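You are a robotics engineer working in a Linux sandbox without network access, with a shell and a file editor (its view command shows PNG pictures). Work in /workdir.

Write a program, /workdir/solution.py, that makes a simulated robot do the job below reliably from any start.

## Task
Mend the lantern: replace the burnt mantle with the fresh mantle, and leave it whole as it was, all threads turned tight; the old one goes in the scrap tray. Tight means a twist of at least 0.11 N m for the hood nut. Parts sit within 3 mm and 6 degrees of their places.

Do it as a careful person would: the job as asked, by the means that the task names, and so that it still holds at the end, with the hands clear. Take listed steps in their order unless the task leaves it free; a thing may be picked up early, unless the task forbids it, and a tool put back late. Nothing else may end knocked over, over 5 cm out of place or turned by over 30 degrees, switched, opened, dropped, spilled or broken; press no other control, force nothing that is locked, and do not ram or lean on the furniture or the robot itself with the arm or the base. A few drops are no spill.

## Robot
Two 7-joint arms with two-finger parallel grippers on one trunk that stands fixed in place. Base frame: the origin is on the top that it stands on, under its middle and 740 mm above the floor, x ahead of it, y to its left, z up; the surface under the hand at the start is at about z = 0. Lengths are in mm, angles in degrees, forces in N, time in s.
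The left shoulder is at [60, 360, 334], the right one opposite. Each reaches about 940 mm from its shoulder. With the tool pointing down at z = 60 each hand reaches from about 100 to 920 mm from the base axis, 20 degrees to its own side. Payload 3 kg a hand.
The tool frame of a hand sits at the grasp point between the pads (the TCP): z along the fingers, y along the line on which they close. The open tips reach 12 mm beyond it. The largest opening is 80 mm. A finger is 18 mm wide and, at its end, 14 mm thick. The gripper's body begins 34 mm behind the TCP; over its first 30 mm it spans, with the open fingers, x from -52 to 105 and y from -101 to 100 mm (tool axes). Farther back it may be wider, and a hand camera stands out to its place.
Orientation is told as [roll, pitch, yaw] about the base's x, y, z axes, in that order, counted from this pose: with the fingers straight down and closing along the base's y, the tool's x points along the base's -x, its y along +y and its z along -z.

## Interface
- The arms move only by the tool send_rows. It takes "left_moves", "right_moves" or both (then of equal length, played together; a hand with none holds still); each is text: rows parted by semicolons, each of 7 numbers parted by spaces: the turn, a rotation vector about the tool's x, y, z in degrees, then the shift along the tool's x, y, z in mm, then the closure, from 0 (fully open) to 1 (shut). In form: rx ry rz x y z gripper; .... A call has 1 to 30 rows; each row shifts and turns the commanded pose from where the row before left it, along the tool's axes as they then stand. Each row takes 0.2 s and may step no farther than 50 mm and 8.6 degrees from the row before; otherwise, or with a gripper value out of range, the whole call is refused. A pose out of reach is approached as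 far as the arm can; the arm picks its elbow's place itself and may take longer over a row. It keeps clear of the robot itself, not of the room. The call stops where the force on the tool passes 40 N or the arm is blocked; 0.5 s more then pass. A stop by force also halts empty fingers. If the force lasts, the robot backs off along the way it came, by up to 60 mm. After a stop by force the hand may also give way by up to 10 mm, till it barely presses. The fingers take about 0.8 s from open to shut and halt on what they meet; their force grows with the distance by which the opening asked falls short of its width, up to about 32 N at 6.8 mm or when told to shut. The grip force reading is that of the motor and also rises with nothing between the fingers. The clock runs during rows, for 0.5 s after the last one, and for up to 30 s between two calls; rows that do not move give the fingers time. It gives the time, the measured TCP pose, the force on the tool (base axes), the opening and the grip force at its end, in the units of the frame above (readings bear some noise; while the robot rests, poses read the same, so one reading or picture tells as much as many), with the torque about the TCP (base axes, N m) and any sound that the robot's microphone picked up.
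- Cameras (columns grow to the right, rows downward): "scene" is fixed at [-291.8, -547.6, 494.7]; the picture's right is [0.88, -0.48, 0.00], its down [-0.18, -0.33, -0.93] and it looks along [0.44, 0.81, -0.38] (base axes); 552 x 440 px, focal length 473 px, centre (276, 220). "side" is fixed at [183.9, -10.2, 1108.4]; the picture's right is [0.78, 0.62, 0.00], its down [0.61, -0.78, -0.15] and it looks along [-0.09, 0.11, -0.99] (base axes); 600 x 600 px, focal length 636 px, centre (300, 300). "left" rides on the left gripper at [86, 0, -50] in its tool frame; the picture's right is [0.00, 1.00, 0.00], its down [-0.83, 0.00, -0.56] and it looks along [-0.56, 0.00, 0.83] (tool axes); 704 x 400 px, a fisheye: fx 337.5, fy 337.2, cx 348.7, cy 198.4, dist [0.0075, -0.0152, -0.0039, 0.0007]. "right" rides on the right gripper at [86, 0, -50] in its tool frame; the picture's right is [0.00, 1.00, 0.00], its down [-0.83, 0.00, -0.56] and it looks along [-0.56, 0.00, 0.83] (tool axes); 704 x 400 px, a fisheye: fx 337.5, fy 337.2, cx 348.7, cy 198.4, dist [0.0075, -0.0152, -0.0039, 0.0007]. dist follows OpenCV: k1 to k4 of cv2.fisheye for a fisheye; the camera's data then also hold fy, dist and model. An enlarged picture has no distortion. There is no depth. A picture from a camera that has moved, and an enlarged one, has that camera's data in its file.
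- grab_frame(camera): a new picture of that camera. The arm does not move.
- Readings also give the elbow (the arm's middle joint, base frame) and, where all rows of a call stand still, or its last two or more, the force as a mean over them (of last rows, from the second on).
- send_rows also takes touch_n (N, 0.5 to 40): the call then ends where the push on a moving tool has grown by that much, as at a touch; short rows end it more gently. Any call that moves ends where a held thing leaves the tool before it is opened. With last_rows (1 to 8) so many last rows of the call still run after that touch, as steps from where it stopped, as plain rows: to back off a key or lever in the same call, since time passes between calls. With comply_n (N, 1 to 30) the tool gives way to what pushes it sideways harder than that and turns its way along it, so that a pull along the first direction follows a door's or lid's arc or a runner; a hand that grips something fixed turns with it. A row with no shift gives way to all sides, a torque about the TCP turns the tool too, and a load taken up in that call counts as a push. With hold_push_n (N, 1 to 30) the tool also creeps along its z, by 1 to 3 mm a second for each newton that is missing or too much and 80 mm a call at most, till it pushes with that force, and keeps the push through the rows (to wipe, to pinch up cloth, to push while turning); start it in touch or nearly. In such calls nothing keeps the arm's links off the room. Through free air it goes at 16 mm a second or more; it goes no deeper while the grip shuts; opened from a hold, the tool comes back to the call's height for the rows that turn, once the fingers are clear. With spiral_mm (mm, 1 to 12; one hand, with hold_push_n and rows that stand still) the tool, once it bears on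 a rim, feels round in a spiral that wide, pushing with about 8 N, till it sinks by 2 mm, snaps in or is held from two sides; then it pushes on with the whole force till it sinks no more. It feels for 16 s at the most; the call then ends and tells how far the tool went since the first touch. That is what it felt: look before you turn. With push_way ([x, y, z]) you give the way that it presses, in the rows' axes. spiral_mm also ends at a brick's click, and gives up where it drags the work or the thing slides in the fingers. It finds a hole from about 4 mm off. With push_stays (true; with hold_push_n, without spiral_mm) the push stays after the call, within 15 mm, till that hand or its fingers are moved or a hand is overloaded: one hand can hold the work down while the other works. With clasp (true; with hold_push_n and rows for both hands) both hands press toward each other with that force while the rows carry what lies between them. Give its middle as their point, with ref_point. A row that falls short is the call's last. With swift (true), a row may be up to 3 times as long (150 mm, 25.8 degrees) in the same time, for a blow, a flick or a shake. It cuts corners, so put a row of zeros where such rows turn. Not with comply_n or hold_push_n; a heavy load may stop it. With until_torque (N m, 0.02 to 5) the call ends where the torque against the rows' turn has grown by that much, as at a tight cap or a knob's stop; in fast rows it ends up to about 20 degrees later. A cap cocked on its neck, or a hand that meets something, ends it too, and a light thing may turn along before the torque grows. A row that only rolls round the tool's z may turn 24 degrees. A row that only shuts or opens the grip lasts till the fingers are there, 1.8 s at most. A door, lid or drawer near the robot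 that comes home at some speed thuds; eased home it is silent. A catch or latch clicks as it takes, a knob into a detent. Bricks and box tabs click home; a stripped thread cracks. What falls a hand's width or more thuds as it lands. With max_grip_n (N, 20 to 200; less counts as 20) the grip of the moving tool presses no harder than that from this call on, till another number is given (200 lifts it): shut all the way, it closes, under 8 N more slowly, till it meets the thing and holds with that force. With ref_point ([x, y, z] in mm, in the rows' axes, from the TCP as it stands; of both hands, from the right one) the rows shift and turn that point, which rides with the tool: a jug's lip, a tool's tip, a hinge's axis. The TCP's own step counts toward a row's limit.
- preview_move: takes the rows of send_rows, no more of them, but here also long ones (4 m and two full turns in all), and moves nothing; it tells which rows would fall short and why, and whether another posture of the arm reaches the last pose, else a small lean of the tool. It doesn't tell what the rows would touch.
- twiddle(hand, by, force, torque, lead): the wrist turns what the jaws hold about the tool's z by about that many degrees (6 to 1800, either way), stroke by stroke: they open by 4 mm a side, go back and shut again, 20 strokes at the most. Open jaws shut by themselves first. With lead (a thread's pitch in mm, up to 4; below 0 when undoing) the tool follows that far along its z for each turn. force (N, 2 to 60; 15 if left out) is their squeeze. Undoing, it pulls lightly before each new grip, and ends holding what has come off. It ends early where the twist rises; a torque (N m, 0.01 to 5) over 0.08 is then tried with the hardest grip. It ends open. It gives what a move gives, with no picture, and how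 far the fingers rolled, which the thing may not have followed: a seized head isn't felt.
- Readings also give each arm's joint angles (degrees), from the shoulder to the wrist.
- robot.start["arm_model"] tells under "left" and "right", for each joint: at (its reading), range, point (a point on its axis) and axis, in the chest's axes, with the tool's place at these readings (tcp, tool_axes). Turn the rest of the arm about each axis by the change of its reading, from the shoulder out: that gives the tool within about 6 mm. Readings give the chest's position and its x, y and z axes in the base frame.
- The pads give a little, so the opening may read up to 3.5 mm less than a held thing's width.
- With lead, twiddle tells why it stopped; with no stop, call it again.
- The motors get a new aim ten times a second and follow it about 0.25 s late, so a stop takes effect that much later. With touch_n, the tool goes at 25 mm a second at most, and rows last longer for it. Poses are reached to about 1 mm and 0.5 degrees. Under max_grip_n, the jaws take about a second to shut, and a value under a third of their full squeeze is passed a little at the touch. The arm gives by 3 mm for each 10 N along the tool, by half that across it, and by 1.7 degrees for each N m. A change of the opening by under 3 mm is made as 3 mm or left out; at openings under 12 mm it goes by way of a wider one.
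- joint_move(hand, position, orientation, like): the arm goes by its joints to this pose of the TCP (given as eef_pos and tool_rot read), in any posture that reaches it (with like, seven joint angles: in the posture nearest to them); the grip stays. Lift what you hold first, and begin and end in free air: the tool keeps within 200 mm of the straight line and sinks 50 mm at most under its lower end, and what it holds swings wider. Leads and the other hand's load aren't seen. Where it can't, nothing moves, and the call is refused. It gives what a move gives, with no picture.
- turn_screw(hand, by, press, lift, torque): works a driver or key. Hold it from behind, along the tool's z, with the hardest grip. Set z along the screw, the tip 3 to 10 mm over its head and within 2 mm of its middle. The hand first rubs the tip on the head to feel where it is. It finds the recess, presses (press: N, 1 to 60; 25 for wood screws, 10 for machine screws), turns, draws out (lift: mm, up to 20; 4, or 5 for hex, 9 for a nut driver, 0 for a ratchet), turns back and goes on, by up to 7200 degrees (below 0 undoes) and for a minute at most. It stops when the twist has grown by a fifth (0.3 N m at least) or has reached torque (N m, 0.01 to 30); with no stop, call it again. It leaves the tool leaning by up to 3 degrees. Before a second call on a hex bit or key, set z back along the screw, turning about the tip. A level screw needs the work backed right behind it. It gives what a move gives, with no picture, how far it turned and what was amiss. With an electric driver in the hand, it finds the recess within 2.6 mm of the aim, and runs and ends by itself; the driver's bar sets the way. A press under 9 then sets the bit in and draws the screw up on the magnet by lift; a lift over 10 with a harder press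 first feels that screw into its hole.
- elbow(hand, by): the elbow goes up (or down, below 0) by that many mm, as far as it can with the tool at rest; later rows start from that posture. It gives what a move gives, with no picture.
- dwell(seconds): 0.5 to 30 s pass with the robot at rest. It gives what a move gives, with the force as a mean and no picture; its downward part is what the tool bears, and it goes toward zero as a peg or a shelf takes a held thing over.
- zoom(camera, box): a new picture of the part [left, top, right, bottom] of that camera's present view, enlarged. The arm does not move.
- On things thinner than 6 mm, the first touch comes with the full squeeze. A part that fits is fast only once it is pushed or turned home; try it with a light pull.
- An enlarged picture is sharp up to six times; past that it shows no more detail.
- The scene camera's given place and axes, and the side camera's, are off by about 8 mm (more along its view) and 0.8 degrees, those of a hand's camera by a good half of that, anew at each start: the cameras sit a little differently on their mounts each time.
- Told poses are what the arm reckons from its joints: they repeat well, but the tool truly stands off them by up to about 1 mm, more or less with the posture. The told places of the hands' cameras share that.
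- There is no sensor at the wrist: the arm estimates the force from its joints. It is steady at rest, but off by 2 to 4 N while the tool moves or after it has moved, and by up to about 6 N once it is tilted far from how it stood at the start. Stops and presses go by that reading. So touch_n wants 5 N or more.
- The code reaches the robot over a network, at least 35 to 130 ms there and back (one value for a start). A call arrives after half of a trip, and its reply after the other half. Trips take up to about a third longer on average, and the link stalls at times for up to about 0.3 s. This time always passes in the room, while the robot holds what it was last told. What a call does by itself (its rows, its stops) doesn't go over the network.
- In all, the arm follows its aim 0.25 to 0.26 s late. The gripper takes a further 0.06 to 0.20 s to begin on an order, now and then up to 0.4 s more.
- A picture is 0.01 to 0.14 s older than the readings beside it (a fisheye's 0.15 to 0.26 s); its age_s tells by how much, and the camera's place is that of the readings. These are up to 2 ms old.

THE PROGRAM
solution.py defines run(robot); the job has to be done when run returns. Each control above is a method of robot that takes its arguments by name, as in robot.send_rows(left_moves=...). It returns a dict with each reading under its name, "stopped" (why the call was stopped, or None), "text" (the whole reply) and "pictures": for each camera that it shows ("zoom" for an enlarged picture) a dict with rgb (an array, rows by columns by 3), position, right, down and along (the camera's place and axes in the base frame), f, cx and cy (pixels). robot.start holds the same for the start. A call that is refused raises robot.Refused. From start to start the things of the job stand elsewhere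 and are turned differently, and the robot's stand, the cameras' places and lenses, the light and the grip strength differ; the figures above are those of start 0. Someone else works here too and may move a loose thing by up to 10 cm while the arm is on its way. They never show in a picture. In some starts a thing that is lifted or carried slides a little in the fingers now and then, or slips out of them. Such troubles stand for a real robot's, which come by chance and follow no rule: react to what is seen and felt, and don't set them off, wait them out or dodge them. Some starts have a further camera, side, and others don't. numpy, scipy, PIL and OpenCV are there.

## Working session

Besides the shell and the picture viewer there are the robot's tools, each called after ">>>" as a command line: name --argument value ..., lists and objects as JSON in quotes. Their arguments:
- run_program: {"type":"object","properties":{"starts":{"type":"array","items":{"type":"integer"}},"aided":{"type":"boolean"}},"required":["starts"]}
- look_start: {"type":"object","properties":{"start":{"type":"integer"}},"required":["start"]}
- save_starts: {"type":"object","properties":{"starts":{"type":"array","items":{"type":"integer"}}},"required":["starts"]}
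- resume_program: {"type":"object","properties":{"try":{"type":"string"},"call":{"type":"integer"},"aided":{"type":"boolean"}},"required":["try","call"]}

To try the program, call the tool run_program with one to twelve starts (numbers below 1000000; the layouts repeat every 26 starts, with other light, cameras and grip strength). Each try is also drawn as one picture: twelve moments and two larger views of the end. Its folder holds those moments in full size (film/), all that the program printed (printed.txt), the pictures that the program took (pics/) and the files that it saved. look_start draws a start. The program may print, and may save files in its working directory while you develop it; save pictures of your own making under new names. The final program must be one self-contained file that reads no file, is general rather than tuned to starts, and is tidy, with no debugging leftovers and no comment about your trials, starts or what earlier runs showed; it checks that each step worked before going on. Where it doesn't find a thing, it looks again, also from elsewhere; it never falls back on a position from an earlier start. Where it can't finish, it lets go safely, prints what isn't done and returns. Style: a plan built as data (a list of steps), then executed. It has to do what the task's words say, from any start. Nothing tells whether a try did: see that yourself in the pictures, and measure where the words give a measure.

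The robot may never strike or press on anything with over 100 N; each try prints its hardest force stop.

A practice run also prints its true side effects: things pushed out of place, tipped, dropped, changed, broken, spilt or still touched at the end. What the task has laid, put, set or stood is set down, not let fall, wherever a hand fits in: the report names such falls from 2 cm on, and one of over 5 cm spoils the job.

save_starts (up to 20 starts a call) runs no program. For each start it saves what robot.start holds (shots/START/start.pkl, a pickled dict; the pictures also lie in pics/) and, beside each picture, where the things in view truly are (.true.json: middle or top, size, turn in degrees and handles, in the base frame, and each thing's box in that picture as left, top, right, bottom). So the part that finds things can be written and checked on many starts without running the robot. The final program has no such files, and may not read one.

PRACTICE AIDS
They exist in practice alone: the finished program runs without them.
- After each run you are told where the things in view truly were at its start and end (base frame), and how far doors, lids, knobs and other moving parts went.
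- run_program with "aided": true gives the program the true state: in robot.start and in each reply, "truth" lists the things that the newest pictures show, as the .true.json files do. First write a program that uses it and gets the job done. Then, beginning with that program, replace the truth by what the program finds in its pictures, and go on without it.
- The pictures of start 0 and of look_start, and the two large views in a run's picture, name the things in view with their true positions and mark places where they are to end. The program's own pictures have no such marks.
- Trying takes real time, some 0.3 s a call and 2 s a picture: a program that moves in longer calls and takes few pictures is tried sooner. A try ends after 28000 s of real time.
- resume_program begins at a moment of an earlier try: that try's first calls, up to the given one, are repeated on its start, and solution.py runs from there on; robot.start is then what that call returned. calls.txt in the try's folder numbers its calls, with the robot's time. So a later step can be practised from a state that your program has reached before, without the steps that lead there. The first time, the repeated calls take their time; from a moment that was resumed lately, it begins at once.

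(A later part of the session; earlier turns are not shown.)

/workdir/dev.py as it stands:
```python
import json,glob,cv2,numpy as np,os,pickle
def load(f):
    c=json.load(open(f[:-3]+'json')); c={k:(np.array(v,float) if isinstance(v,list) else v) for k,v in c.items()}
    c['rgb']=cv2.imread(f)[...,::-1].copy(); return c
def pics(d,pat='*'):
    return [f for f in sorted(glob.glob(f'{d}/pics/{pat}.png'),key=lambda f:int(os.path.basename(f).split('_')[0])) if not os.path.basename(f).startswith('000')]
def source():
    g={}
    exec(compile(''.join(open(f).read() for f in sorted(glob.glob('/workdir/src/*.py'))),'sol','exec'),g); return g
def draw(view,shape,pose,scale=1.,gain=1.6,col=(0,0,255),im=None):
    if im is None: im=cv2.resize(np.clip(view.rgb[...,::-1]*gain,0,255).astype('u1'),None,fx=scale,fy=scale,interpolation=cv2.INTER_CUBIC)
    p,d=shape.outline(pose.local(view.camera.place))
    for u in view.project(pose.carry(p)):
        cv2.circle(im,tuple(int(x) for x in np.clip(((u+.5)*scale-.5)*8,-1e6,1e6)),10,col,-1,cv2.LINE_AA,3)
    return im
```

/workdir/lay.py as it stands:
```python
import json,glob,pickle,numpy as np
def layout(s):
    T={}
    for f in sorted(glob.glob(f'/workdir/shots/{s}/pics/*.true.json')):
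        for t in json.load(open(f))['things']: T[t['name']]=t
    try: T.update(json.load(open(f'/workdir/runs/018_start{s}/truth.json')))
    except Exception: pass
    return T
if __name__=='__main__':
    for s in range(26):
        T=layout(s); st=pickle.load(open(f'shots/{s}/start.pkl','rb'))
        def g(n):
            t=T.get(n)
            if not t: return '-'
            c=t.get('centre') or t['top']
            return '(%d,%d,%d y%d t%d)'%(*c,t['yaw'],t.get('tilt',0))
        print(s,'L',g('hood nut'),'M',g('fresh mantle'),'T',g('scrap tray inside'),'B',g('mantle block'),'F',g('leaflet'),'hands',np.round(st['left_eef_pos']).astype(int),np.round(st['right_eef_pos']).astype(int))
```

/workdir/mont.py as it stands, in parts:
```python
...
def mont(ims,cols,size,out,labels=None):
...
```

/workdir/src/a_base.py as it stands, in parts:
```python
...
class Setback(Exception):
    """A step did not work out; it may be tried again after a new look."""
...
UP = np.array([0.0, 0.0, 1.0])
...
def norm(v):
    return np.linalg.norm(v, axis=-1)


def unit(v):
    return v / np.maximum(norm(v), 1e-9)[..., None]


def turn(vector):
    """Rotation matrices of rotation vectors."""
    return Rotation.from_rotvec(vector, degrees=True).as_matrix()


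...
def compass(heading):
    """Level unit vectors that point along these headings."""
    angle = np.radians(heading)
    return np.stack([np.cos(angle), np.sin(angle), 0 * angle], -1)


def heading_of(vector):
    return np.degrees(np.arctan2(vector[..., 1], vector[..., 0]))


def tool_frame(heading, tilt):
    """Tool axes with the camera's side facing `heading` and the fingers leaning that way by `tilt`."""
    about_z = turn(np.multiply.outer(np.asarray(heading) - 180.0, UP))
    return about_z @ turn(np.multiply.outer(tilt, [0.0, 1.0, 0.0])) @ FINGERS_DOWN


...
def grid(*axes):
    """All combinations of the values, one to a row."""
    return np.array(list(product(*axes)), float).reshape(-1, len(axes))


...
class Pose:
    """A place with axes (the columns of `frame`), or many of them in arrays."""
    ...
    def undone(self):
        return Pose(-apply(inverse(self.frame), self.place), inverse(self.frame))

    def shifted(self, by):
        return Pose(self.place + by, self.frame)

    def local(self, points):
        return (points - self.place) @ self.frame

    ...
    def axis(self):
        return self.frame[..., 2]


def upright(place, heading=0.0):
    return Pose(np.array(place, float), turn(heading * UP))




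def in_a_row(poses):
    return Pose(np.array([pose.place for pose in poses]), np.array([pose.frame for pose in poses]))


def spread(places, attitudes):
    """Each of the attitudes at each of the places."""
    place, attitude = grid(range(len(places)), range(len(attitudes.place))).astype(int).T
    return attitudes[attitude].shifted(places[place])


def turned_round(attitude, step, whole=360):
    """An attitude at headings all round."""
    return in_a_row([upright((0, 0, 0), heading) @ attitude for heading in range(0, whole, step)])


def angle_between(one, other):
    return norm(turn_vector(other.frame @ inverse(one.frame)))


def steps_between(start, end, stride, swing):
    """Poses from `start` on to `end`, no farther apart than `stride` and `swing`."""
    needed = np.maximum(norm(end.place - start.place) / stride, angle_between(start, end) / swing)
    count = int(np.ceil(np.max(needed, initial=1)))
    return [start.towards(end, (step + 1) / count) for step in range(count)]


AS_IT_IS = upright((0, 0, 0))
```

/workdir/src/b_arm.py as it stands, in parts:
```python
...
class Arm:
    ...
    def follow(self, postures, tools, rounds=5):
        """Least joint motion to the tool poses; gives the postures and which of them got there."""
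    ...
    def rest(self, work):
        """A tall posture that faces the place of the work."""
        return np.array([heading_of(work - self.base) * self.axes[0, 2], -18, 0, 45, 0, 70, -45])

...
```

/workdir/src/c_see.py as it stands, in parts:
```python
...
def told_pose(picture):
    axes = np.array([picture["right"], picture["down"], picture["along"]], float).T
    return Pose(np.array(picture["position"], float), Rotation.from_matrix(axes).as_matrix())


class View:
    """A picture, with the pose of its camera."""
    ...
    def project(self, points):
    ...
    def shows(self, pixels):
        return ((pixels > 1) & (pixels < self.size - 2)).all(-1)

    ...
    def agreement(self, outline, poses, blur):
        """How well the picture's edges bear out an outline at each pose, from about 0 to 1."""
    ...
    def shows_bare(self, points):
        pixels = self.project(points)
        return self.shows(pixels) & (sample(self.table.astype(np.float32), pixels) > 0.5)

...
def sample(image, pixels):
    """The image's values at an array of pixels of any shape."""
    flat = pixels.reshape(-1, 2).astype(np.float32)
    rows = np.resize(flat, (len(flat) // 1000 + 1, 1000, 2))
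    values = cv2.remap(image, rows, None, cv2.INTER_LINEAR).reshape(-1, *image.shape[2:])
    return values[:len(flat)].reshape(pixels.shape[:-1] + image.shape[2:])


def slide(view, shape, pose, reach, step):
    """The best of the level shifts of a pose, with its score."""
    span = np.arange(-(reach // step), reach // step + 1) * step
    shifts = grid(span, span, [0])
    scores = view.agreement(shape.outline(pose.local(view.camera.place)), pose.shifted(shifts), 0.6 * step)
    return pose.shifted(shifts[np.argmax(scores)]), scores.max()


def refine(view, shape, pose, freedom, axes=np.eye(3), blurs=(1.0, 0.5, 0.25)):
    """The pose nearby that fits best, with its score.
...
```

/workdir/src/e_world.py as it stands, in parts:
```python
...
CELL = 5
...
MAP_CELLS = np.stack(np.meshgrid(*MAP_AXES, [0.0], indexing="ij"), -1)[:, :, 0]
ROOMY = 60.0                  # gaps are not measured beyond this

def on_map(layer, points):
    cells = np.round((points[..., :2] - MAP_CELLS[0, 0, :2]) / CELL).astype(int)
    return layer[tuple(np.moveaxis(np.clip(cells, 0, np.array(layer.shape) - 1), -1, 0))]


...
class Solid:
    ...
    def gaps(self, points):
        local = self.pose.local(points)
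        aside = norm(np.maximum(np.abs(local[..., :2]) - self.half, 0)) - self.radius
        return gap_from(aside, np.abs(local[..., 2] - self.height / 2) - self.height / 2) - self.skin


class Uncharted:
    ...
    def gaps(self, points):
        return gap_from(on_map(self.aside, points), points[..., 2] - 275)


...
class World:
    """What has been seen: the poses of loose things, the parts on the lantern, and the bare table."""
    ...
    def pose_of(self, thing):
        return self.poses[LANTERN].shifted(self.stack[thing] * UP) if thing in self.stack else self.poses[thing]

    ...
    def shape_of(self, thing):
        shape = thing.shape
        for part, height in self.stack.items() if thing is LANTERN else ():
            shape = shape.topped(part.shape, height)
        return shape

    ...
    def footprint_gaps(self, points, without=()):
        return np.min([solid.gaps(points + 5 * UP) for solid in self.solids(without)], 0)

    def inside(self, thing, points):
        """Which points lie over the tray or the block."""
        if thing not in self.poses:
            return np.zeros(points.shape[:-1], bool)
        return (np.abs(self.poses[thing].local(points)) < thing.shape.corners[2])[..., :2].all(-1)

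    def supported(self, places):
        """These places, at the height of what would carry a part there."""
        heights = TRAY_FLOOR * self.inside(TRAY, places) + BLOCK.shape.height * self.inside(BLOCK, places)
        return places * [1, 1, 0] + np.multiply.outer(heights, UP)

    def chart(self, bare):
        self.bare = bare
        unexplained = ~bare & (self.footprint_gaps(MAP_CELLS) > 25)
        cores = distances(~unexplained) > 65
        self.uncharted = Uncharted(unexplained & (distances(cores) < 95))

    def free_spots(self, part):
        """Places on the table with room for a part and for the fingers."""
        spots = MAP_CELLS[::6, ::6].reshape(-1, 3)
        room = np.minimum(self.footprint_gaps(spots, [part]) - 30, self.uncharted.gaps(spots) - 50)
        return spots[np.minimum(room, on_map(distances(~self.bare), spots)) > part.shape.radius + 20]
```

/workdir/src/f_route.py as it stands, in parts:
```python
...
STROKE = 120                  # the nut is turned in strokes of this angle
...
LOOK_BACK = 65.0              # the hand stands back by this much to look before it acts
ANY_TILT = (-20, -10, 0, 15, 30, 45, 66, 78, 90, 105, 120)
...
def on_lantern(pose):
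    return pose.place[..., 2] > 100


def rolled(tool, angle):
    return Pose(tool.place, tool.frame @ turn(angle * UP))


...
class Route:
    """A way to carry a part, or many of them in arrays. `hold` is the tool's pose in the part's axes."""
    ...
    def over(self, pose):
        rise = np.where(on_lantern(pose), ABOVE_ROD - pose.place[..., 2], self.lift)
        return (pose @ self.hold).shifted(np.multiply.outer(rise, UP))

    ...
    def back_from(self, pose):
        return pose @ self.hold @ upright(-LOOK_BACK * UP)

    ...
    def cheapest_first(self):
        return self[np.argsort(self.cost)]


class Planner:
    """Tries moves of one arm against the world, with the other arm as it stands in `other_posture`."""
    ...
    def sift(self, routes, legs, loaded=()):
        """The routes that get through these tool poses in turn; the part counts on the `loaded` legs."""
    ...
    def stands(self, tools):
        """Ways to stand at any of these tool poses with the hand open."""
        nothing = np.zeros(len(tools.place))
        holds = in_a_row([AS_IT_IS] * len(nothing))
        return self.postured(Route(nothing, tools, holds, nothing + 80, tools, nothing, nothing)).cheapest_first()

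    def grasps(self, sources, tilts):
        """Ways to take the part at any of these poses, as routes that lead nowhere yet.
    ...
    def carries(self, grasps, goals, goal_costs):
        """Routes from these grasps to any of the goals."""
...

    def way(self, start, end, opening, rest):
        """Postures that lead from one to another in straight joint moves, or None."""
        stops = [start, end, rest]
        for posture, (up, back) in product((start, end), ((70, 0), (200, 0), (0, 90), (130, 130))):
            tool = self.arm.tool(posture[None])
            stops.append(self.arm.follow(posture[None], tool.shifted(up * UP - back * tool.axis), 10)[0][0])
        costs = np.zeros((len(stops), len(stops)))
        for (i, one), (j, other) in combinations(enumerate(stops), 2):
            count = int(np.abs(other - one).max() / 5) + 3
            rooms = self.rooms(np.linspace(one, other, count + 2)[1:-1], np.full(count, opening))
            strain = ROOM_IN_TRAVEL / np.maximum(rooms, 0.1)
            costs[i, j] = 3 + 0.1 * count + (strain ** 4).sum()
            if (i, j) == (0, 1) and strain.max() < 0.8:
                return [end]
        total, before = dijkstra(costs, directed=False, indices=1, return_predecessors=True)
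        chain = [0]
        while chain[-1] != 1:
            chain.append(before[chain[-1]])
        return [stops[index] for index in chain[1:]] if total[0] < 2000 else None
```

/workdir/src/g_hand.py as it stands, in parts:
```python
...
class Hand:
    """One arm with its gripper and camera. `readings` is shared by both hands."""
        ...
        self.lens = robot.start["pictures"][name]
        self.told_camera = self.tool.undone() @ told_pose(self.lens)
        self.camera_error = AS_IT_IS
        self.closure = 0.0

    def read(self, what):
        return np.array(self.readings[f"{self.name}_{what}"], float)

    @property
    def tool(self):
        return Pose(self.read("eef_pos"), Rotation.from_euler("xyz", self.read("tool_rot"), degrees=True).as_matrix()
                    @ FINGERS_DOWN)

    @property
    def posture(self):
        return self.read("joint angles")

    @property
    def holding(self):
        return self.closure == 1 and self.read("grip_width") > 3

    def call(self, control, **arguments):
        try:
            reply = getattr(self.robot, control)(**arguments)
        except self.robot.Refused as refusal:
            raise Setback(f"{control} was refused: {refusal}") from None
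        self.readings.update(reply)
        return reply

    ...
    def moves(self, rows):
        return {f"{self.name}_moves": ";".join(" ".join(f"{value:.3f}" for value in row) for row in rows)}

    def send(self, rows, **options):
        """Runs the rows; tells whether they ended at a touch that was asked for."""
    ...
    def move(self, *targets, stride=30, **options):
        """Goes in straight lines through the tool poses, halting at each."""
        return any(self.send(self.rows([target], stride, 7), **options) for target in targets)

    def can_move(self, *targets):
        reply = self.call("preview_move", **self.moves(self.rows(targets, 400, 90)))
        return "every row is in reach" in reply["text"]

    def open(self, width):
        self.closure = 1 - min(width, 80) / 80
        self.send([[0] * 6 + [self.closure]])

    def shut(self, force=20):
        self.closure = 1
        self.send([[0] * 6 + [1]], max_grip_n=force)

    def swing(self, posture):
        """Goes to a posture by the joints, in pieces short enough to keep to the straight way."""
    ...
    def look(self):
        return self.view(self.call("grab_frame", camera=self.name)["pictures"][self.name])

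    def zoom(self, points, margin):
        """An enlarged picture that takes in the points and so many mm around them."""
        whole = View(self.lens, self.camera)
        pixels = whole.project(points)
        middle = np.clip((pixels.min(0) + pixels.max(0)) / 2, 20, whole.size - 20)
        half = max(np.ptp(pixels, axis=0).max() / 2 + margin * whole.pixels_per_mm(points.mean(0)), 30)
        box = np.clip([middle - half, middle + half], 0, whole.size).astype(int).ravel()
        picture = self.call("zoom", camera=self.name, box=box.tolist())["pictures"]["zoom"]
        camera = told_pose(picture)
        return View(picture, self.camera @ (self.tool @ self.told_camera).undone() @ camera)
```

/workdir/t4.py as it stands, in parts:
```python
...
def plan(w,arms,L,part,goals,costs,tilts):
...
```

```bash
cd /workdir; python3 - <<'E'
a=open('src/g_hand.py').read()
a=a[:a.index('        picture = self.call("zoom"')]+'''        return self.view(self.call("zoom", camera=self.name, box=box.tolist())["pictures"]["zoom"])
'''
a=a.replace('''    def can_move(''','''    def roll(self, angle, **options):
        count = int(np.ceil(abs(angle) / 24))
        self.send([[0, 0, angle / count, 0, 0, 0, self.closure]] * count, **options)

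    def can_move(''')
a=a.replace('''    @property
    def camera(self):
        return self.tool @ self.told_camera @ self.camera_error

''','').replace("View(self.lens, self.camera)","View(self.lens, self.tool @ self.told_camera @ self.camera_error)")
a+='''

class Crew:
    """The two hands: one works while the other rests out of the way."""

    def __init__(self, robot):
        readings = dict(robot.start)
        self.hands = [Hand(robot, readings, name) for name in ("left", "right")]
        self.world = World([hand.arm for hand in self.hands])

    def other(self, hand):
        return self.hands[hand is self.hands[0]]

    def rest(self, hand):
        return hand.arm.rest(self.world.poses.get(LANTERN, upright(MIDDLE)).place)

    def planner(self, hand, part=None):
        return Planner(self.world, hand.arm, self.other(hand).arm, self.rest(self.other(hand)), part)

    def offers(self, routes_by, part=None, hands=None):
        """The best routes that `routes_by(planner)` gives for the hands, as (hand, route)."""
        offers = [(hand, route) for hand in hands or self.hands for route in routes_by(self.planner(hand, part))[:6]]

        def cost(offer):
            hand, route = offer
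            change = np.abs(route.posture - hand.posture).max()
            return route.cost + change / 400 + 0.5 * (np.abs(hand.posture - self.rest(hand)).max() < 30)

        return sorted(offers, key=cost)

    def travel(self, hand, posture):
        other = self.other(hand)
        planner = Planner(self.world, hand.arm, other.arm, other.posture)
        stops = planner.way(hand.posture, posture, self.rest(hand))
        for stop in stops:
            hand.swing(stop)
        return bool(stops)

    def retire(self, hand):
        if np.abs(hand.posture - self.rest(hand)).max() > 6 and not self.travel(hand, self.rest(hand)):
            raise Setback(f"the {hand.name} arm finds no way to its rest")

    def approach(self, offers, start, moves=lambda route: []):
        """Brings the empty hand of the first offer that works to `start(route)`, ready for `moves(route)`."""
        for hand, route in offers:
            self.retire(self.other(hand))
            posture = route.posture[None]
            for tool in steps_between(hand.arm.tool(posture), in_a_row([start(route)]), 20, 10):
                posture, _ = hand.arm.follow(posture, tool)
            if self.travel(hand, posture[0]) and (not moves(route) or hand.can_move(*moves(route))):
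                return hand, route
        raise Setback("neither arm finds a clear way")

    def stand_at(self, tools, hands=None):
        """Brings a hand to one of these tool poses."""
        offers = self.offers(lambda planner: planner.stands(tools), hands=hands)
        return self.approach(offers, lambda route: route.source)[0]
'''
open('src/g_hand.py','w').write(a)
a=open('src/f_route.py').read()
a=a.replace("def way(self, start, end, opening, rest):","def way(self, start, end, rest):").replace("np.full(count, opening))","np.full(count, 70))").replace("in straight joint moves, or None.","in straight joint moves; none if there is no way.").replace("if total[0] < 2000 else None","if total[0] < 2000 else []")
open('src/f_route.py','w').write(a)
a=open('src/e_world.py').read()
a=a.replace("ROOMY = 60.0 ","MIDDLE = np.array([280.0, 0, 0])    # both hands have room here\nROOMY = 60.0 ")
open('src/e_world.py','w').write(a)
a=open('src/b_arm.py').read()
a=a.replace("-18, 0, 45, 0, 70, -45]","-24, 0, 58, 0, 115, 0]")
open('src/b_arm.py','w').write(a)
E
cat > src/h_find.py <<'E'


# ---------------------------------------------------------------------------- finding things

LOOKOUTS = [(230, 0, 440), (330, 220, 440), (330, -220, 440)]
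MORE_LOOKOUTS = [(150, 130, 440), (150, -130, 440), (400, 0, 440)]
GOOD_FIT = 0.3
STANDING = np.array([2, 2, 0.6, 0, 0, 0])      # how far off things may well be: along and about x, y, z
RESTING = np.array([2, 2, 0.6, 0, 0, 4])
ASKEW = np.array([2, 2, 4, 5, 5, 0])
HELD = np.array([2.5, 0.4, 2.5, 0.5, 4, 0])    # in the tool's axes


def looking_at(point, headings, tilts, distances, asides=(0,)):
    """Tool poses that stand back from a point along the fingers, and to one side."""
    headings, tilts, distances, asides = grid(headings, tilts, distances, asides).T
    frames = tool_frame(headings, tilts)
    return Pose(point - distances[:, None] * frames[..., 2] + asides[:, None] * frames[..., 1], frames)


class Finder:
    """Keeps the world's poses up to date by looking."""

    def __init__(self, crew):
        self.crew, self.world = crew, crew.world

    def sight(self, hand, thing, pose, freedom=None, reach=16):
        """The pose of a thing that is near this one, from an enlarged picture, with the score of the fit."""
        shape = self.world.shape_of(thing)
        if freedom is None:
            level = abs(pose.axis[2]) > 0.99 and not isinstance(shape, Panel)
            freedom = ASKEW if on_lantern(pose) else STANDING if level else RESTING
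        view = hand.zoom(pose.carry(shape.outline(pose.local(hand.tool.place))[0]), reach + 5)
        return refine(view, shape, slide(view, shape, pose, reach, 2)[0], freedom)

    def confirm(self, hand, thing):
        """Looks at a thing where it was last seen, and notes its pose."""
        thing = LANTERN if thing in self.world.stack else thing
        pose, score = self.sight(hand, thing, self.world.poses[thing])
        if score < GOOD_FIT:
            raise Setback(f"the {thing.name} is not where it was expected")
        self.world.poses[thing] = pose

    def hold_on(self, hand, part, hold):
        """The tool's pose in the axes of the part that it holds, as it is seen now."""
        expected = hand.tool @ hold.undone()
        view = hand.zoom(expected.carry(part.rims), 10)
        for looseness in (1, 3):
            pose, score = refine(view, part.shape, expected, HELD * looseness, hand.tool.frame,
                                 (looseness, 0.8, 0.4, 0.25))
            if score > GOOD_FIT:
                return pose.undone() @ hand.tool
        raise Setback(f"the {part.name} is not seen in the fingers")

    def nut_rise(self, hand):
        """How far the nut stands above its seat."""
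        stack = self.world.stack
        last = stack.pop(NUT)
        try:
            self.confirm(hand, LANTERN)
        finally:
            stack[NUT] = last
        seat = self.world.poses[LANTERN].shifted(NUT.seat * UP)
        view, rises = hand.zoom(seat.carry(NUT.rims), 15), np.arange(-1.5, 9, 0.1)
        scores = view.agreement(NUT.shape.outline(seat.local(view.camera.place)), seat.shifted(np.outer(rises, UP)), 0.4)
        if scores.max() < 0.6 * GOOD_FIT:
            raise Setback("the nut is not seen on the rod")
        stack[NUT] = NUT.seat + rises[np.argmax(scores)]
        return stack[NUT] - NUT.seat

    def proposals(self, wide, view, thing, places, step):
        """The few poses at these places that fit a picture best; colours are taken from the wide one."""
        shape, found = self.world.shape_of(thing), []
        if thing.colour:
            low, high = np.array(thing.colour).T
            fitting = ((wide.colours > low) & (wide.colours < high)).all(2).astype(np.float32)
            share = sample(cv2.blur(fitting, (11, 11)), wide.project(places + 0.6 * shape.height * UP))
            places = places[share > 0.25]
        tiles = places[:, :2] // 120
        for tile in np.unique(tiles, axis=0):
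            here, tries = places[(tiles == tile).all(1)], []
            for attitude in thing.attitudes:
                outline = shape.outline(attitude.shifted(here.mean(0)).local(view.camera.place))
                scores = view.agreement([half[::len(half) // 100 + 1] for half in outline], attitude.shifted(here), 0.5 * step)
                tries.append((scores.max(), attitude.shifted(here[np.argmax(scores)])))
            found.append(max(tries, key=lambda one: one[0]))
        return [pose for score, pose in sorted(found, key=lambda one: -one[0])[:3] if score > 0.6 * GOOD_FIT]

    def candidates(self, hand, wide, thing, closely):
        """Poses that a thing may have, the likeliest first."""
        if thing in self.world.poses:
            yield self.world.poses[thing]
        bare = wide.shows_bare(MAP_CELLS)
        near_table = distances(bare) < (30 if thing is LEAFLET else 90)
        if thing is LEAFLET:
            yield from self.proposals(wide, wide, thing, MAP_CELLS[::2, ::2][(near_table & ~bare)[::2, ::2]], 10)
        elif thing in (LANTERN, TRAY, BLOCK):
            yield from self.proposals(wide, wide, thing, MAP_CELLS[near_table & ~bare], CELL)
        elif not closely:
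            yield from self.proposals(wide, wide, thing, self.world.supported(MAP_CELLS[near_table & ~bare]), CELL)
        else:
            for middle in hand.tool.place * [1, 1, 0] + grid((-50, 170), (0, -220, 220), [0]) - [50, 0, 0]:
                places = middle + grid(range(-110, 111, 4), range(-110, 111, 4), [0])
                places = self.world.supported(places[on_map(near_table, places)])
                if len(places):
                    yield from self.proposals(wide, hand.zoom(places, 40), thing, places, 4)

    def search(self, hand, wide, thing, closely=False):
        """Looks for a thing from where the hand is, and notes its pose."""
        for guess in self.candidates(hand, wide, thing, closely):
            if wide.shows(wide.project(guess.place)):
                pose, score = self.sight(hand, thing, guess, reach=10)
                if score > GOOD_FIT:
                    self.world.poses[thing] = pose
                    return True
        return False

    def go_to(self, lookout):
        hand = self.crew.stand_at(looking_at(np.array(lookout), (165, 180, 195), (22, 30), [0]))
        return hand, hand.look()

    def survey(self, things):
        """Charts the bare table and looks for these things."""
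        bare, missing = np.zeros_like(self.world.bare), list(things)
        for lookout in LOOKOUTS:
            hand, wide = self.go_to(lookout)
            bare |= wide.shows_bare(MAP_CELLS)
            missing = [thing for thing in missing if not self.search(hand, wide, thing)]
        for thing in missing:
            self.world.poses.pop(thing, None)
        self.world.chart(bare)

    def on_the_lantern(self, part):
        """Looks whether a part that was lost has come to rest on the lantern."""
        seat = self.world.seat(part)
        hand = self.crew.stand_at(looking_at(seat.place * [1, 1, 0] + 235 * UP, range(0, 360, 20), [0], [60]))
        pose, score = self.sight(hand, part, seat, reach=6)
        if score > GOOD_FIT:
            self.world.poses[part] = pose
        return score > GOOD_FIT

    def need(self, thing):
        """Makes sure that a thing's pose is known, looking from ever more places."""
        if thing in self.world.poses or thing in self.world.stack:
            return
        if thing in (*PARTS, FRESH) and self.on_the_lantern(thing):
            return
        for lookout in LOOKOUTS + MORE_LOOKOUTS:
            if self.search(*self.go_to(lookout), thing, closely=True):
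                return
        raise Setback(f"the {thing.name} was not found")

    def calibrate(self, hand):
        """Finds how the hand's camera sits, from how the lantern seems to shift between viewpoints."""
        shape, sightings = self.world.shape_of(LANTERN), []
        top = self.world.poses[LANTERN].shifted(205 * UP)
        outward = heading_of(hand.arm.base - top.place)
        for turned, tilt, distance, aside in ((0, 35, 130, 0), (-60, 35, 75, 35), (-60, 0, 75, 0), (60, 0, 75, 0),
                                              (60, 35, 75, -35), (0, 15, 75, 0)):
            headings = outward + turned + np.array([-30, -15, 0, 15, 30])
            tools = looking_at(top.place, headings, [tilt], [distance], [aside])
            offers = self.crew.offers(lambda planner: planner.stands(tools), hands=[hand])
            if offers:
                self.crew.approach(offers, lambda route: route.source)
                pose, score = self.sight(hand, LANTERN, self.world.poses[LANTERN], STANDING + [0, 0, 3, 0, 0, 0])
                told = hand.tool @ hand.told_camera
                if score > GOOD_FIT:
                    sightings.append((told, (told @ hand.camera_error).undone() @ pose.shifted(205 * UP)))
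        if len(sightings) < 3:
            raise Setback("the lantern was not seen often enough")
        told, seen = (in_a_row(poses) for poses in zip(*sightings))

        def misses(x):
            cameras = told @ Pose(x[:3], turn(x[3:6]))
            places = (cameras @ seen).place
            rays, miss = unit(places - cameras.place), places - [x[6], x[7], 205]
            miss = miss - 0.6 * rays * (miss * rays).sum(1, keepdims=True)
            return np.r_[miss.ravel() / 0.5, x[:3] / 4, x[3:6] / 0.35]

        fit = optimize.least_squares(misses, np.r_[np.zeros(6), top.place[:2]], loss="soft_l1")
        if np.abs(fit.fun).max() > 6:
            raise Setback("the sightings of the lantern do not agree")
        hand.camera_error = Pose(fit.x[:3], turn(fit.x[3:6]))
        self.world.poses[LANTERN] = upright([*fit.x[6:], 0])
E
cat > src/i_job.py <<'E'


# ---------------------------------------------------------------------------- the job

NUDGES = np.r_[np.zeros((2, 3)), 1.2 * compass(np.arange(0, 360, 90)), 2.2 * compass(np.arange(45, 405, 60))]
PUSH = 11                     # N down on the nut while it is turned; this keeps the lantern from turning along
TIGHT = 0.14                  # N m over the free-running twist


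class Job:
    """The steps of the plan. Each goes by what is known of the world, so that it can be tried again."""

    def __init__(self, robot):
        self.crew = Crew(robot)
        self.world, self.finder = self.crew.world, Finder(self.crew)
        self.lantern_shift = np.zeros(3)

    # ------------------------------------------------------------------------ where parts may go

    def spots(self, part, pose):
        """Poses on the table for a part that keeps the attitude of `pose`, with their costs."""
        world, lying = self.world, abs(pose.axis[2]) < 0.5
        attitude = part.lying if lying else AS_IT_IS if pose.axis[2] > 0 else part.reversed
        goals = spread(world.free_spots(part), turned_round(attitude, 30))
        costs = (norm(goals.place - world.poses[LANTERN].place) + norm(goals.place - MIDDLE)) / 500
        for thing in {TRAY, FRESH}.intersection(world.poses) - {part}:
            costs += 2 * np.exp(-(norm(goals.place - world.poses[thing].place) / 130) ** 2)
        return goals, costs

    def seats(self, part):
        """Poses on the lantern; a part that came from it goes back the same way round, if it can."""
        goals = spread(self.world.seat(part).place[None], turned_round(AS_IT_IS, 10))
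        return goals, (angle_between(AS_IT_IS, goals) > 1) * float(part in PARTS)

    def tray_places(self, _part):
        tray = self.world.poses[TRAY]
        goals = spread(tray.carry(grid((-22, 0, 22), (-12, 0, 12), (TRAY_FLOOR, TRAY_FLOOR + 8))), turned_round(AS_IT_IS, 10))
        return goals, norm(goals.place - tray.place) / 100 + 0.7 * (goals.place[:, 2] > TRAY_FLOOR + 4)

    def offers(self, part, goals, costs):
        source = self.world.pose_of(part)
        either_end = part.two_ended and abs(source.axis[2]) < 0.5
        sources = in_a_row([source, source @ part.reversed][:1 + either_end])
        tilts = part.tilts if on_lantern(source) or on_lantern(goals).any() else ANY_TILT
        return self.crew.offers(lambda planner: planner.carries(planner.grasps(sources, tilts), goals, costs), part)

    # ------------------------------------------------------------------------ carrying

    def take(self, part, offers, moves):
        """Looks at a part from close by and grasps it. Gives nothing if it was too far off for the route."""
        believed = self.world.pose_of(part)
        hand, route = self.crew.approach(offers, lambda r: r.back_from(r.source), lambda r: [r.source @ r.hold, *moves(r)])
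        hand.open(route.opening)
        self.finder.confirm(hand, part)
        seen = self.world.pose_of(part)
        if norm(seen.place - believed.place) > 5 or angle_between(seen, believed) > 6:
            return None, None
        route.source = seen @ believed.undone() @ route.source
        hand.move(route.back_from(route.source))
        if hand.move(route.source @ route.hold, stride=5, touch_n=8):
            raise Setback(f"the fingers met something on their way to the {part.name}")
        return hand, route

    def carry(self, part, offers):
        """Takes a part along one of the routes; tells whether it got as far as grasping it."""
        hand, route = self.take(part, offers, lambda r: [r.over(r.source), r.before(r.goal), r.over(r.goal), r.goal @ r.hold])
        if hand is None:
            return False
        hand.shut()
        self.world.stack.pop(part, None)
        self.world.poses.pop(part, None)
        try:
            if abs(hand.read("grip_width") - part.width) > 6:
                hand.open(route.opening)
                raise Setback(f"the fingers did not close on the {part.name}")
            self.deliver(hand, part, route)
        except Setback:
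            if hand.holding:
                self.set_aside(hand, part, route)
            raise
        return True

    def deliver(self, hand, part, route):
        world, onto_lantern = self.world, on_lantern(route.goal)
        hand.move(route.over(route.source), stride=12)
        hand.move(route.before(route.goal), stride=25)
        target = LANTERN if onto_lantern else TRAY if world.inside(TRAY, route.goal.place) else None
        if target:
            believed = world.poses[target]
            self.finder.confirm(hand, target)
            route.goal = world.poses[target] @ believed.undone() @ route.goal
        hand.move(route.over(route.goal), stride=20)
        self.lower(hand, part, route)
        hand.open(route.opening)
        hand.move(route.back_from(route.goal), stride=12)
        world.poses[part] = route.goal if onto_lantern else route.goal.shifted(
            -TRAY_FLOOR * 2 * UP * (target is TRAY and route.goal.place[2] > 2 * TRAY_FLOOR))
        self.finder.confirm(hand, part)
        if onto_lantern:
            if norm(world.poses[part].place - route.goal.place) > 3 or world.poses[part].axis[2] < 0.996:
                raise Setback(f"the {part.name} does not sit in its place")
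            world.stack[part] = part.seat + part.thread
            del world.poses[part]

    def lower(self, hand, part, route):
        """Lowers the held part till it rests at the goal, feeling round for the way if it catches."""
        onto_lantern = on_lantern(route.goal)
        for nudge in NUDGES if onto_lantern else NUDGES[:2]:
            route.hold = self.finder.hold_on(hand, part, route.hold)
            down = (route.goal @ route.hold).shifted(nudge)
            height = hand.tool.place[2] - down.place[2]
            hand.move(down.shifted(height * UP), *([] if onto_lantern else [down.shifted(min(height, 45) * UP)]))
            hand.move(down.shifted(-1.2 * UP), stride=2.5, touch_n=6)
            if hand.tool.place[2] - down.place[2] < 2:
                return
            hand.move(hand.tool.shifted(6 * UP))
        raise Setback(f"the {part.name} does not go down to its place")

    def set_aside(self, hand, part, route):
        """Puts a part that is still held on a free spot."""
        self.world.bare &= norm(MAP_CELLS - route.goal.place) > 60
        source = hand.tool @ route.hold.undone()
        held = Route(hand.posture[None], in_a_row([source]), in_a_row([route.hold]), np.array([route.opening]),
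                     in_a_row([source]), np.zeros(1), np.zeros(1))
        for attitude in (source, AS_IT_IS, part.lying):
            for other in self.crew.planner(hand, part).carries(held, *self.spots(part, attitude))[:1]:
                return self.deliver(hand, part, other)

    def bring(self, part, goals):
        """Carries a part to one of the `goals(part)`, by way of a roomier spot if need be."""
        for _ in range(5):
            offers = self.offers(part, *goals(part))
            if not offers:
                self.bring_out(part)
            elif self.carry(part, offers):
                return
        raise Setback(f"no way was found for the {part.name}")

    def bring_out(self, part):
        """Moves a part to a roomier spot, or else the lantern away from it."""
        offers = self.offers(part, *self.spots(part, self.world.pose_of(part)))
        if offers:
            self.carry(part, offers)
            return
        place, home = self.world.pose_of(part).place * [1, 1, 0], self.world.poses[LANTERN].place
        shifts = np.concatenate([length * compass(np.arange(0, 360, 15)) for length in (45, 80, 120)])
        shifts = shifts[unit(shifts) @ unit(home - place) > 0.45]
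        self.shift_lantern(shifts[np.argsort(-norm(home + shifts - place))], part)

    def shift_lantern(self, shifts, clear_of=None):
        """Moves the lantern just above the table, by the first of the shifts that has room."""
        world, home = self.world, self.world.poses[LANTERN]
        for shift in shifts:
            track = home.place * [1, 1, 0] + np.outer(np.linspace(0, 1, 9), shift)
            room = np.minimum(world.footprint_gaps(track, [LANTERN, clear_of, *world.stack]), world.uncharted.gaps(track))
            if room.min() < min(102, room[0] - 1):
                continue

            def routes_by(planner):
                routes = planner.grasps(in_a_row([home]), LANTERN.tilts)
                routes = replace(routes, goal=routes.source.shifted(shift))
                return planner.sift(routes, [routes.goal @ routes.hold, routes.back_from(routes.goal)]).cheapest_first()

            offers = self.crew.offers(routes_by, LANTERN)
            if offers:
                break
        else:
            raise Setback("there is no room to move the lantern")
        hand, route = self.take(LANTERN, offers, lambda r: [r.goal @ r.hold])
        if hand:
            grasp = route.source @ route.hold
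            hand.shut(200)
            try:
                hand.move(grasp.shifted(4 * UP), grasp.shifted(shift + 4 * UP), grasp.shifted(shift - 0.5 * UP), stride=6)
            finally:
                moved = (hand.tool.place - grasp.place) * [1, 1, 0]
                self.lantern_shift += moved
                world.poses[LANTERN] = world.poses[LANTERN].shifted(moved)
                hand.open(route.opening)
            hand.move(route.back_from(world.poses[LANTERN]), stride=12)
            self.finder.confirm(hand, LANTERN)

    # ------------------------------------------------------------------------ turning the nut

    def face_nut(self):
        """Brings an open hand over the nut, with room for the strokes."""
        nut = in_a_row([self.world.pose_of(NUT)])
        offers = self.crew.offers(lambda planner: planner.twists(planner.grasps(nut, NUT.tilts)), NUT)
        hand, route = self.crew.approach(offers, lambda r: r.back_from(r.source), lambda r: [
            rolled(r.source @ r.hold, share * STROKE) for share in (0, -0.5, 0, 0.5)])
        hand.open(route.opening)
        return hand, route

    def strokes(self, hand, route, turns, twist):
        """Grips the nut again and again for `twist()` to turn it by a stroke, till that says it is done."""
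        way, stack = np.sign(turns), self.world.stack
        hand.move(route.back_from(self.world.pose_of(NUT)))
        hand.roll(-way * STROKE / 2)
        for _ in range(int(np.ceil(abs(turns) * 360 / STROKE))):
            grasp = rolled(self.world.pose_of(NUT) @ route.hold, -way * STROKE / 2)
            hand.move(grasp, stride=12)
            hand.shut(200)
            if abs(hand.read("grip_width") - NUT.width) > 5:
                raise Setback("the fingers did not close on the nut")
            done = twist()
            stack[NUT] = np.clip(stack[NUT] - way * STROKE / 360, NUT.seat, NUT.seat + NUT.thread)
            hand.open(route.opening)
            if done:
                break
            hand.roll(-way * STROKE)
        hand.move(hand.tool.shifted(LOOK_BACK * UP), stride=15)
        hand.move(route.back_from(self.world.pose_of(NUT)))
        return done

    # ------------------------------------------------------------------------ the steps

    def find_lantern(self):
        self.finder.survey([LANTERN])
        self.finder.need(LANTERN)

    def calibrate(self, name):
        self.finder.need(LANTERN)
        self.finder.calibrate(next(hand for hand in self.crew.hands if hand.name == name))

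    def survey(self):
        self.finder.survey([thing for thing in (LANTERN, TRAY, BLOCK, LEAFLET, FRESH, *PARTS) if thing not in self.world.stack])
        self.finder.need(LANTERN)

    def clear_way(self, part):
        """Makes sure, while the table is still empty, that a part can be got onto the bare lantern."""
        self.finder.need(part)
        for _ in range(4):
            stack, self.world.stack = self.world.stack, {}
            offers = self.offers(part, *self.seats(part))
            self.world.stack = stack
            if offers:
                return
            self.bring_out(part)
        raise Setback(f"no way was found for the {part.name}")

    def unscrew(self):
        hand, route = self.face_nut()
        rise = self.finder.nut_rise(hand)
        for _ in range(4):
            turns = NUT.thread - rise + 0.3 if rise < NUT.thread - 1 else 1.3
            self.strokes(hand, route, -turns, lambda: hand.roll(-STROKE, hold_push_n=PUSH))
            before, rise = rise, self.finder.nut_rise(hand)
            if min(before, rise) > NUT.thread - 1:
                return
        raise Setback("the nut does not come off its thread")

    def take_off(self, part):
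        self.finder.need(part)
        if on_lantern(self.world.pose_of(part)):
            self.bring(part, lambda _: self.spots(part, AS_IT_IS))

    def scrap(self, part):
        self.finder.need(part)
        self.finder.need(TRAY)
        if not self.in_tray(part):
            self.bring(part, self.tray_places)
        if not self.in_tray(part):
            raise Setback(f"the {part.name} is not in the tray")

    def in_tray(self, part):
        pose = self.world.pose_of(part)
        return not on_lantern(pose) and self.world.inside(TRAY, pose.place + pose.axis * part.shape.height / 2)

    def put_on(self, part):
        self.finder.need(part)
        if part not in self.world.stack:
            self.bring(part, self.seats)

    def tighten(self):
        hand, route = self.face_nut()
        rise, twists = self.finder.nut_rise(hand), []

        def feel():
            for _ in range(STROKE // 8):
                hand.roll(8, hold_push_n=PUSH)
                twists.append(-hand.read("moment") @ hand.tool.axis)
                if len(twists) >= 25:
                    free = np.median(twists[:-10])
                    if min(np.mean(twists[-10:-5]), np.mean(twists[-5:])) > free + TIGHT:
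                        return True
            return False

        for _ in range(4):
            if rise > 2.4:
                self.strokes(hand, route, rise - 2, lambda: hand.roll(STROKE, hold_push_n=PUSH))
                rise = self.finder.nut_rise(hand)
        if rise > 2.4:
            raise Setback("the nut does not take to its thread")
        tight = self.strokes(hand, route, max(rise, 0) + 1.5, feel)
        if self.finder.nut_rise(hand) > 1.2 or not tight:
            raise Setback("the nut is not tight")

    def put_lantern_back(self):
        for _ in range(3):
            if norm(self.lantern_shift) > 8:
                self.shift_lantern([-share * self.lantern_shift for share in (1, 0.8, 0.6)])

    def let_go(self):
        """Opens the hands, setting down first what they still hold, and draws them back from the work."""
        for hand in self.crew.hands:
            if hand.holding:
                hand.move(hand.tool.shifted((15 - hand.tool.place[2]) * UP), stride=3, touch_n=6)
            if hand.closure == 1:
                hand.open(hand.read("grip_width") + 12)
            if hand.tool.place[2] < 250:
                hand.move(hand.tool @ upright(-45 * UP), stride=10)

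    def withdraw(self):
        for hand in sorted(self.crew.hands, key=lambda hand: hand.tool.place[2]):
            self.crew.retire(hand)


PLAN = [
    ("find the lantern", Job.find_lantern),
    ("calibrate the left camera", Job.calibrate, "left"),
    ("calibrate the right camera", Job.calibrate, "right"),
    ("find the other things", Job.survey),
    ("clear the way for the fresh mantle", Job.clear_way, FRESH),
    ("unscrew the nut", Job.unscrew),
    ("take off the nut", Job.take_off, NUT),
    ("take off the hood", Job.take_off, HOOD),
    ("take off the guard", Job.take_off, GUARD),
    ("take off the globe", Job.take_off, GLOBE),
    ("put the burnt mantle in the scrap tray", Job.scrap, BURNT),
    ("put on the fresh mantle", Job.put_on, FRESH),
    ("put on the globe", Job.put_on, GLOBE),
    ("put on the guard", Job.put_on, GUARD),
    ("put on the hood", Job.put_on, HOOD),
    ("put on the nut", Job.put_on, NUT),
    ("tighten the nut", Job.tighten),
    ("put the lantern back where it stood", Job.put_lantern_back),
    ("withdraw the hands", Job.withdraw),
]
TRIES = 6


def attempt(action, *arguments):
    try:
        action(*arguments)
    except Setback as setback:
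        print(f"  setback: {setback}")
        return False
    return True


def run(robot):
    job = Job(robot)
    for number, (what, step, *arguments) in enumerate(PLAN):
        print(what)
        for _ in range(TRIES):
            if attempt(step, job, *arguments):
                break
            attempt(job.let_go)
            attempt(job.survey)
        else:
            attempt(job.withdraw)
            print("not done:", "; ".join(entry[0] for entry in PLAN[number:]))
            return
    print("the lantern is mended")
E
cat > t9.py <<'E'
from dev import *
from lay import layout
from mont import mont
import time,sys
globals().update(source())
class R:
    class Refused(Exception): pass
ims=[]
for d in sorted(glob.glob('runs/018*'))[int(sys.argv[1]):int(sys.argv[2])]:
    s=int(d.split('start')[1]); T=layout(s); r=R(); r.start=pickle.load(open(f'shots/{s}/start.pkl','rb'))
    job=Job(r); F=job.finder; P=pics(d); out=[]
    for f,things in((P[0],(LANTERN,TRAY,BLOCK,FRESH,LEAFLET)),(P[1],(LEAFLET,))):
      p=load(f); wide=View(p,told_pose(p)); im=None
      for th in things:
        t=time.time(); C=list(F.candidates(None,wide,th,False)); t=time.time()-t
        sh=job.world.shape_of(th)
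        fits=[refine(wide,sh,c,RESTING*(3 if th is LEAFLET else 1)*[1,1,.3,1,1,1],blurs=(3,1.5)) for c in C]
        out.append('%s %.1fs '%(th.name[:5],t)+' '.join('(%d,%d:%.2f)'%(*q.place[:2],sc) for q,sc in fits))
        if fits:
            im=draw(wide,sh,fits[0][0],im=im)
            if th is BLOCK: job.world.poses[th]=fits[0][0]
      if im is not None: ims.append(im)
    print(s,' | '.join(out),flush=True)
mont(ims,2,(704,400),sys.argv[3])
E
(OMP_NUM_THREADS=1 python3 t9.py 0 6 v/a.png > v/p1.txt 2>&1 &  OMP_NUM_THREADS=1 python3 t9.py 6 12 v/b.png > v/p2.txt 2>&1; wait); cat v/p1.txt v/p2.txt
```

```text
0 lante 2.4s (189,50:0.46) (185,-71:0.17) | scrap 0.4s (177,-140:0.53) (169,-121:0.32) | mantl 0.2s (177,246:0.65) (369,244:0.24) (177,232:0.31) | fresh 1.7s (394,266:0.44) (321,465:0.45) (57,306:0.42) | leafl 3.2s (-121,-24:0.65) (-122,-6:0.65) (-121,-325:0.48) | leafl 3.2s (304,406:0.69) (260,-600:0.35) (511,365:0.34)
10 lante 2.0s (186,-151:0.32) (178,15:0.19) | scrap 0.4s (279,-404:0.52) | mantl 0.2s (174,40:0.67) (195,-229:0.23) | fresh 1.7s (127,-377:0.51) (159,48:0.36) (431,279:0.42) | leafl 3.1s (-122,-170:0.33) (-125,-61:0.56) (309,478:0.31) | leafl 2.8s (460,97:0.41) (369,479:0.32) (258,478:0.31)
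12 lante 2.4s (136,0:0.40) (142,-4:0.25) (64,-154:0.14) | scrap 0.3s (19,-194:0.49) (4,-189:0.32) | mantl 0.2s (126,201:0.74) (116,201:0.53) (95,32:0.27) | fresh 0.9s (130,-359:0.56) (117,-723:0.53) (117,-726:0.53) | leafl 3.2s (341,-647:0.38) (225,-647:0.35) (-158,311:0.25) | leafl 3.1s (452,200:0.73) (220,649:0.35) (257,-650:0.34)
13 lante 2.3s (187,50:0.41) | scrap 0.4s (274,-175:0.51) | mantl 0.2s (178,251:0.72) (178,238:0.35) (294,180:0.17) | fresh 1.0s (211,57:0.48) (285,190:0.42) (125,707:0.46) | leafl 3.2s (-129,35:0.40) (-135,-352:0.38) (-124,-68:0.34) | leafl 3.4s (484,291:0.67) (285,-595:0.37) (528,699:0.33)
14 lante 2.6s (155,5:0.37) (159,-3:0.23) (168,-151:0.22) | scrap 0.3s (178,203:0.55) (171,234:0.25) | mantl 0.2s (163,-199:0.73) (135,52:0.26) (239,-215:0.18) | fresh 1.4s (-95,-36:0.55) (192,-179:0.42) (37,-519:0.47) | leafl 3.4s (-102,-285:0.31) (90,-659:0.30) (340,-651:0.30) | leafl 2.7s (176,666:0.38) (176,-650:0.38) (282,-650:0.26)
2 lante 2.1s (190,150:0.40) (182,-14:0.19) | scrap 0.3s (182,-39:0.50) | mantl 0.2s (224,347:0.68) (228,356:0.36) (234,342:0.38) | fresh 1.6s (108,420:0.32) (-72,554:0.47) (211,334:0.44) | leafl 3.3s (380,438:0.65) (-126,65:0.53) (300,-497:0.39) | leafl 3.0s (382,440:0.61) (272,-499:0.36) (454,680:0.47)
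4 lante 2.7s (159,112:0.41) (123,-55:0.18) (118,-58:0.19) | scrap 0.4s (80,-119:0.48) (81,-123:0.49) | mantl 0.2s (295,259:0.74) (370,-15:0.31) (408,1:0.28) | fresh 0.6s (290,264:0.46) (393,-24:0.45) (359,1:0.45) | leafl 3.5s (291,-516:0.36) (281,716:0.39) (132,539:0.28) | leafl 3.0s (577,-218:0.43) (553,-243:0.42) (449,-351:0.41)
5 lante 2.6s (160,-100:0.43) (164,80:0.21) | scrap 0.4s (162,149:0.53) | mantl 0.2s (172,-302:0.73) | fresh 1.4s (-105,-543:0.50) (-156,-625:0.44) (-49,312:0.52) | leafl 3.7s (-87,-297:0.30) (-170,257:0.25) (-175,240:0.22) | leafl 2.6s (150,540:0.38) (248,541:0.36) (480,80:0.28)
6 lante 2.1s (239,-154:0.35) (214,12:0.17) (239,-154:0.34) | scrap 0.4s (241,-407:0.52) (227,-386:0.37) | mantl 0.2s (226,46:0.70) (240,46:0.38) (280,-225:0.26) | fresh 1.8s (208,53:0.42) (128,-357:0.46) (127,-370:0.50) | leafl 2.8s (300,496:0.34) (383,496:0.39) (-91,-294:0.33) | leafl 3.2s (462,0:0.53) (462,-1:0.52) (522,497:0.31)
7 lante 2.2s (191,150:0.34) (195,-30:0.19) | scrap 0.4s (207,-75:0.57) (231,-60:0.27) | mantl 0.2s (181,352:0.73) (181,352:0.72) (197,230:0.30) | fresh 1.4s (339,425:0.47) (123,740:0.43) (375,621:0.44) | leafl 3.2s (-129,59:0.39) (367,532:0.46) (299,-517:0.39) | leafl 3.0s (367,543:0.54) (348,515:0.46) (214,354:0.29)
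8 lante 2.5s (114,-149:0.27) (169,38:0.20) (134,-118:0.22) | scrap 0.3s (172,91:0.46) | mantl 0.1s (180,-323:0.48) (71,-224:0.25) | fresh 1.3s (-105,-535:0.44) (134,-690:0.43) (-74,-297:0.38) | leafl 3.5s (-82,-295:0.33) (-142,223:0.24) (-99,382:0.32) | leafl 2.4s (131,487:0.46) (428,-469:0.32) (428,-591:0.31)
9 lante 2.2s (162,-204:0.31) (150,-14:0.17) | scrap 0.3s (137,-7:0.52) (137,2:0.36) (115,-17:0.24) | mantl 0.2s (169,-406:0.70) (148,-310:0.34) | fresh 1.0s (134,-720:0.47) (134,-724:0.47) (131,-371:0.47) | leafl 3.0s (-108,447:0.31) (-146,213:0.25) (326,428:0.29) | leafl 2.3s (300,439:0.33) (480,32:0.29) (479,-470:0.29)
```

```bash
cd /workdir; ls src; wc -l src/*.py | tail -1; cat > t10.py <<'E'
from dev import *
from lay import layout
globals().update(source())
C={}
for d in sorted(glob.glob('runs/018*')):
    s=int(d.split('start')[1]); T=layout(s)
    for i,f in enumerate(pics(d)):
        p=load(f); v=View(p,told_pose(p))
        def add(n,pts,top=1.):
            px=v.project(pts); ok=v.shows(px)&(px[:,1]<270)
            if ok.mean()<.5: return
            c=sample(v.colours,px[ok]); c=c[np.argsort(-c[:,2])[:int(len(c)*top)]]
            C.setdefault(n,[]).append(np.median(c,0))
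        if 'leaflet' in T and T['leaflet']['centre'][0]>0:
            t=T['leaflet']; P=upright(t['centre'][:2]+[0],t['yaw']); g=grid(range(-200,201,10),np.linspace(.02,.98,20))
            add('leaflet',P.carry(np.c_[g[:,0],-96.5+150*g[:,1],265*g[:,1]]))
        if i in(0,3):
            add('fresh',np.array(T['fresh mantle']['centre'])+grid(range(-12,13,2),range(-12,13,2),[6]),.4)
            add('base',grid(range(-40,100,10),(-380,-360,-340,340,360,380),[60]),.7)
for n,c in C.items(): c=np.array(c); print(n,len(c),np.median(c,0).round(2),np.percentile(c,3,0).round(2),np.percentile(c,97,0).round(2))
E
python3 t10.py
```

```text
a_base.py
b_arm.py
c_see.py
d_things.py
e_world.py
f_route.py
g_hand.py
h_find.py
i_job.py
 1533 total
fresh 24 [ 0.07 -0.14  0.2 ] [ 0.01 -0.19  0.04] [ 0.1  -0.05  0.36]
base 24 [ 0.01 -0.01  0.47] [-0.   -0.03  0.35] [0.02 0.   0.59]
leaflet 11 [ 0.02 -0.05  0.37] [ 0.01 -0.06  0.34] [ 0.02 -0.05  0.42]
```

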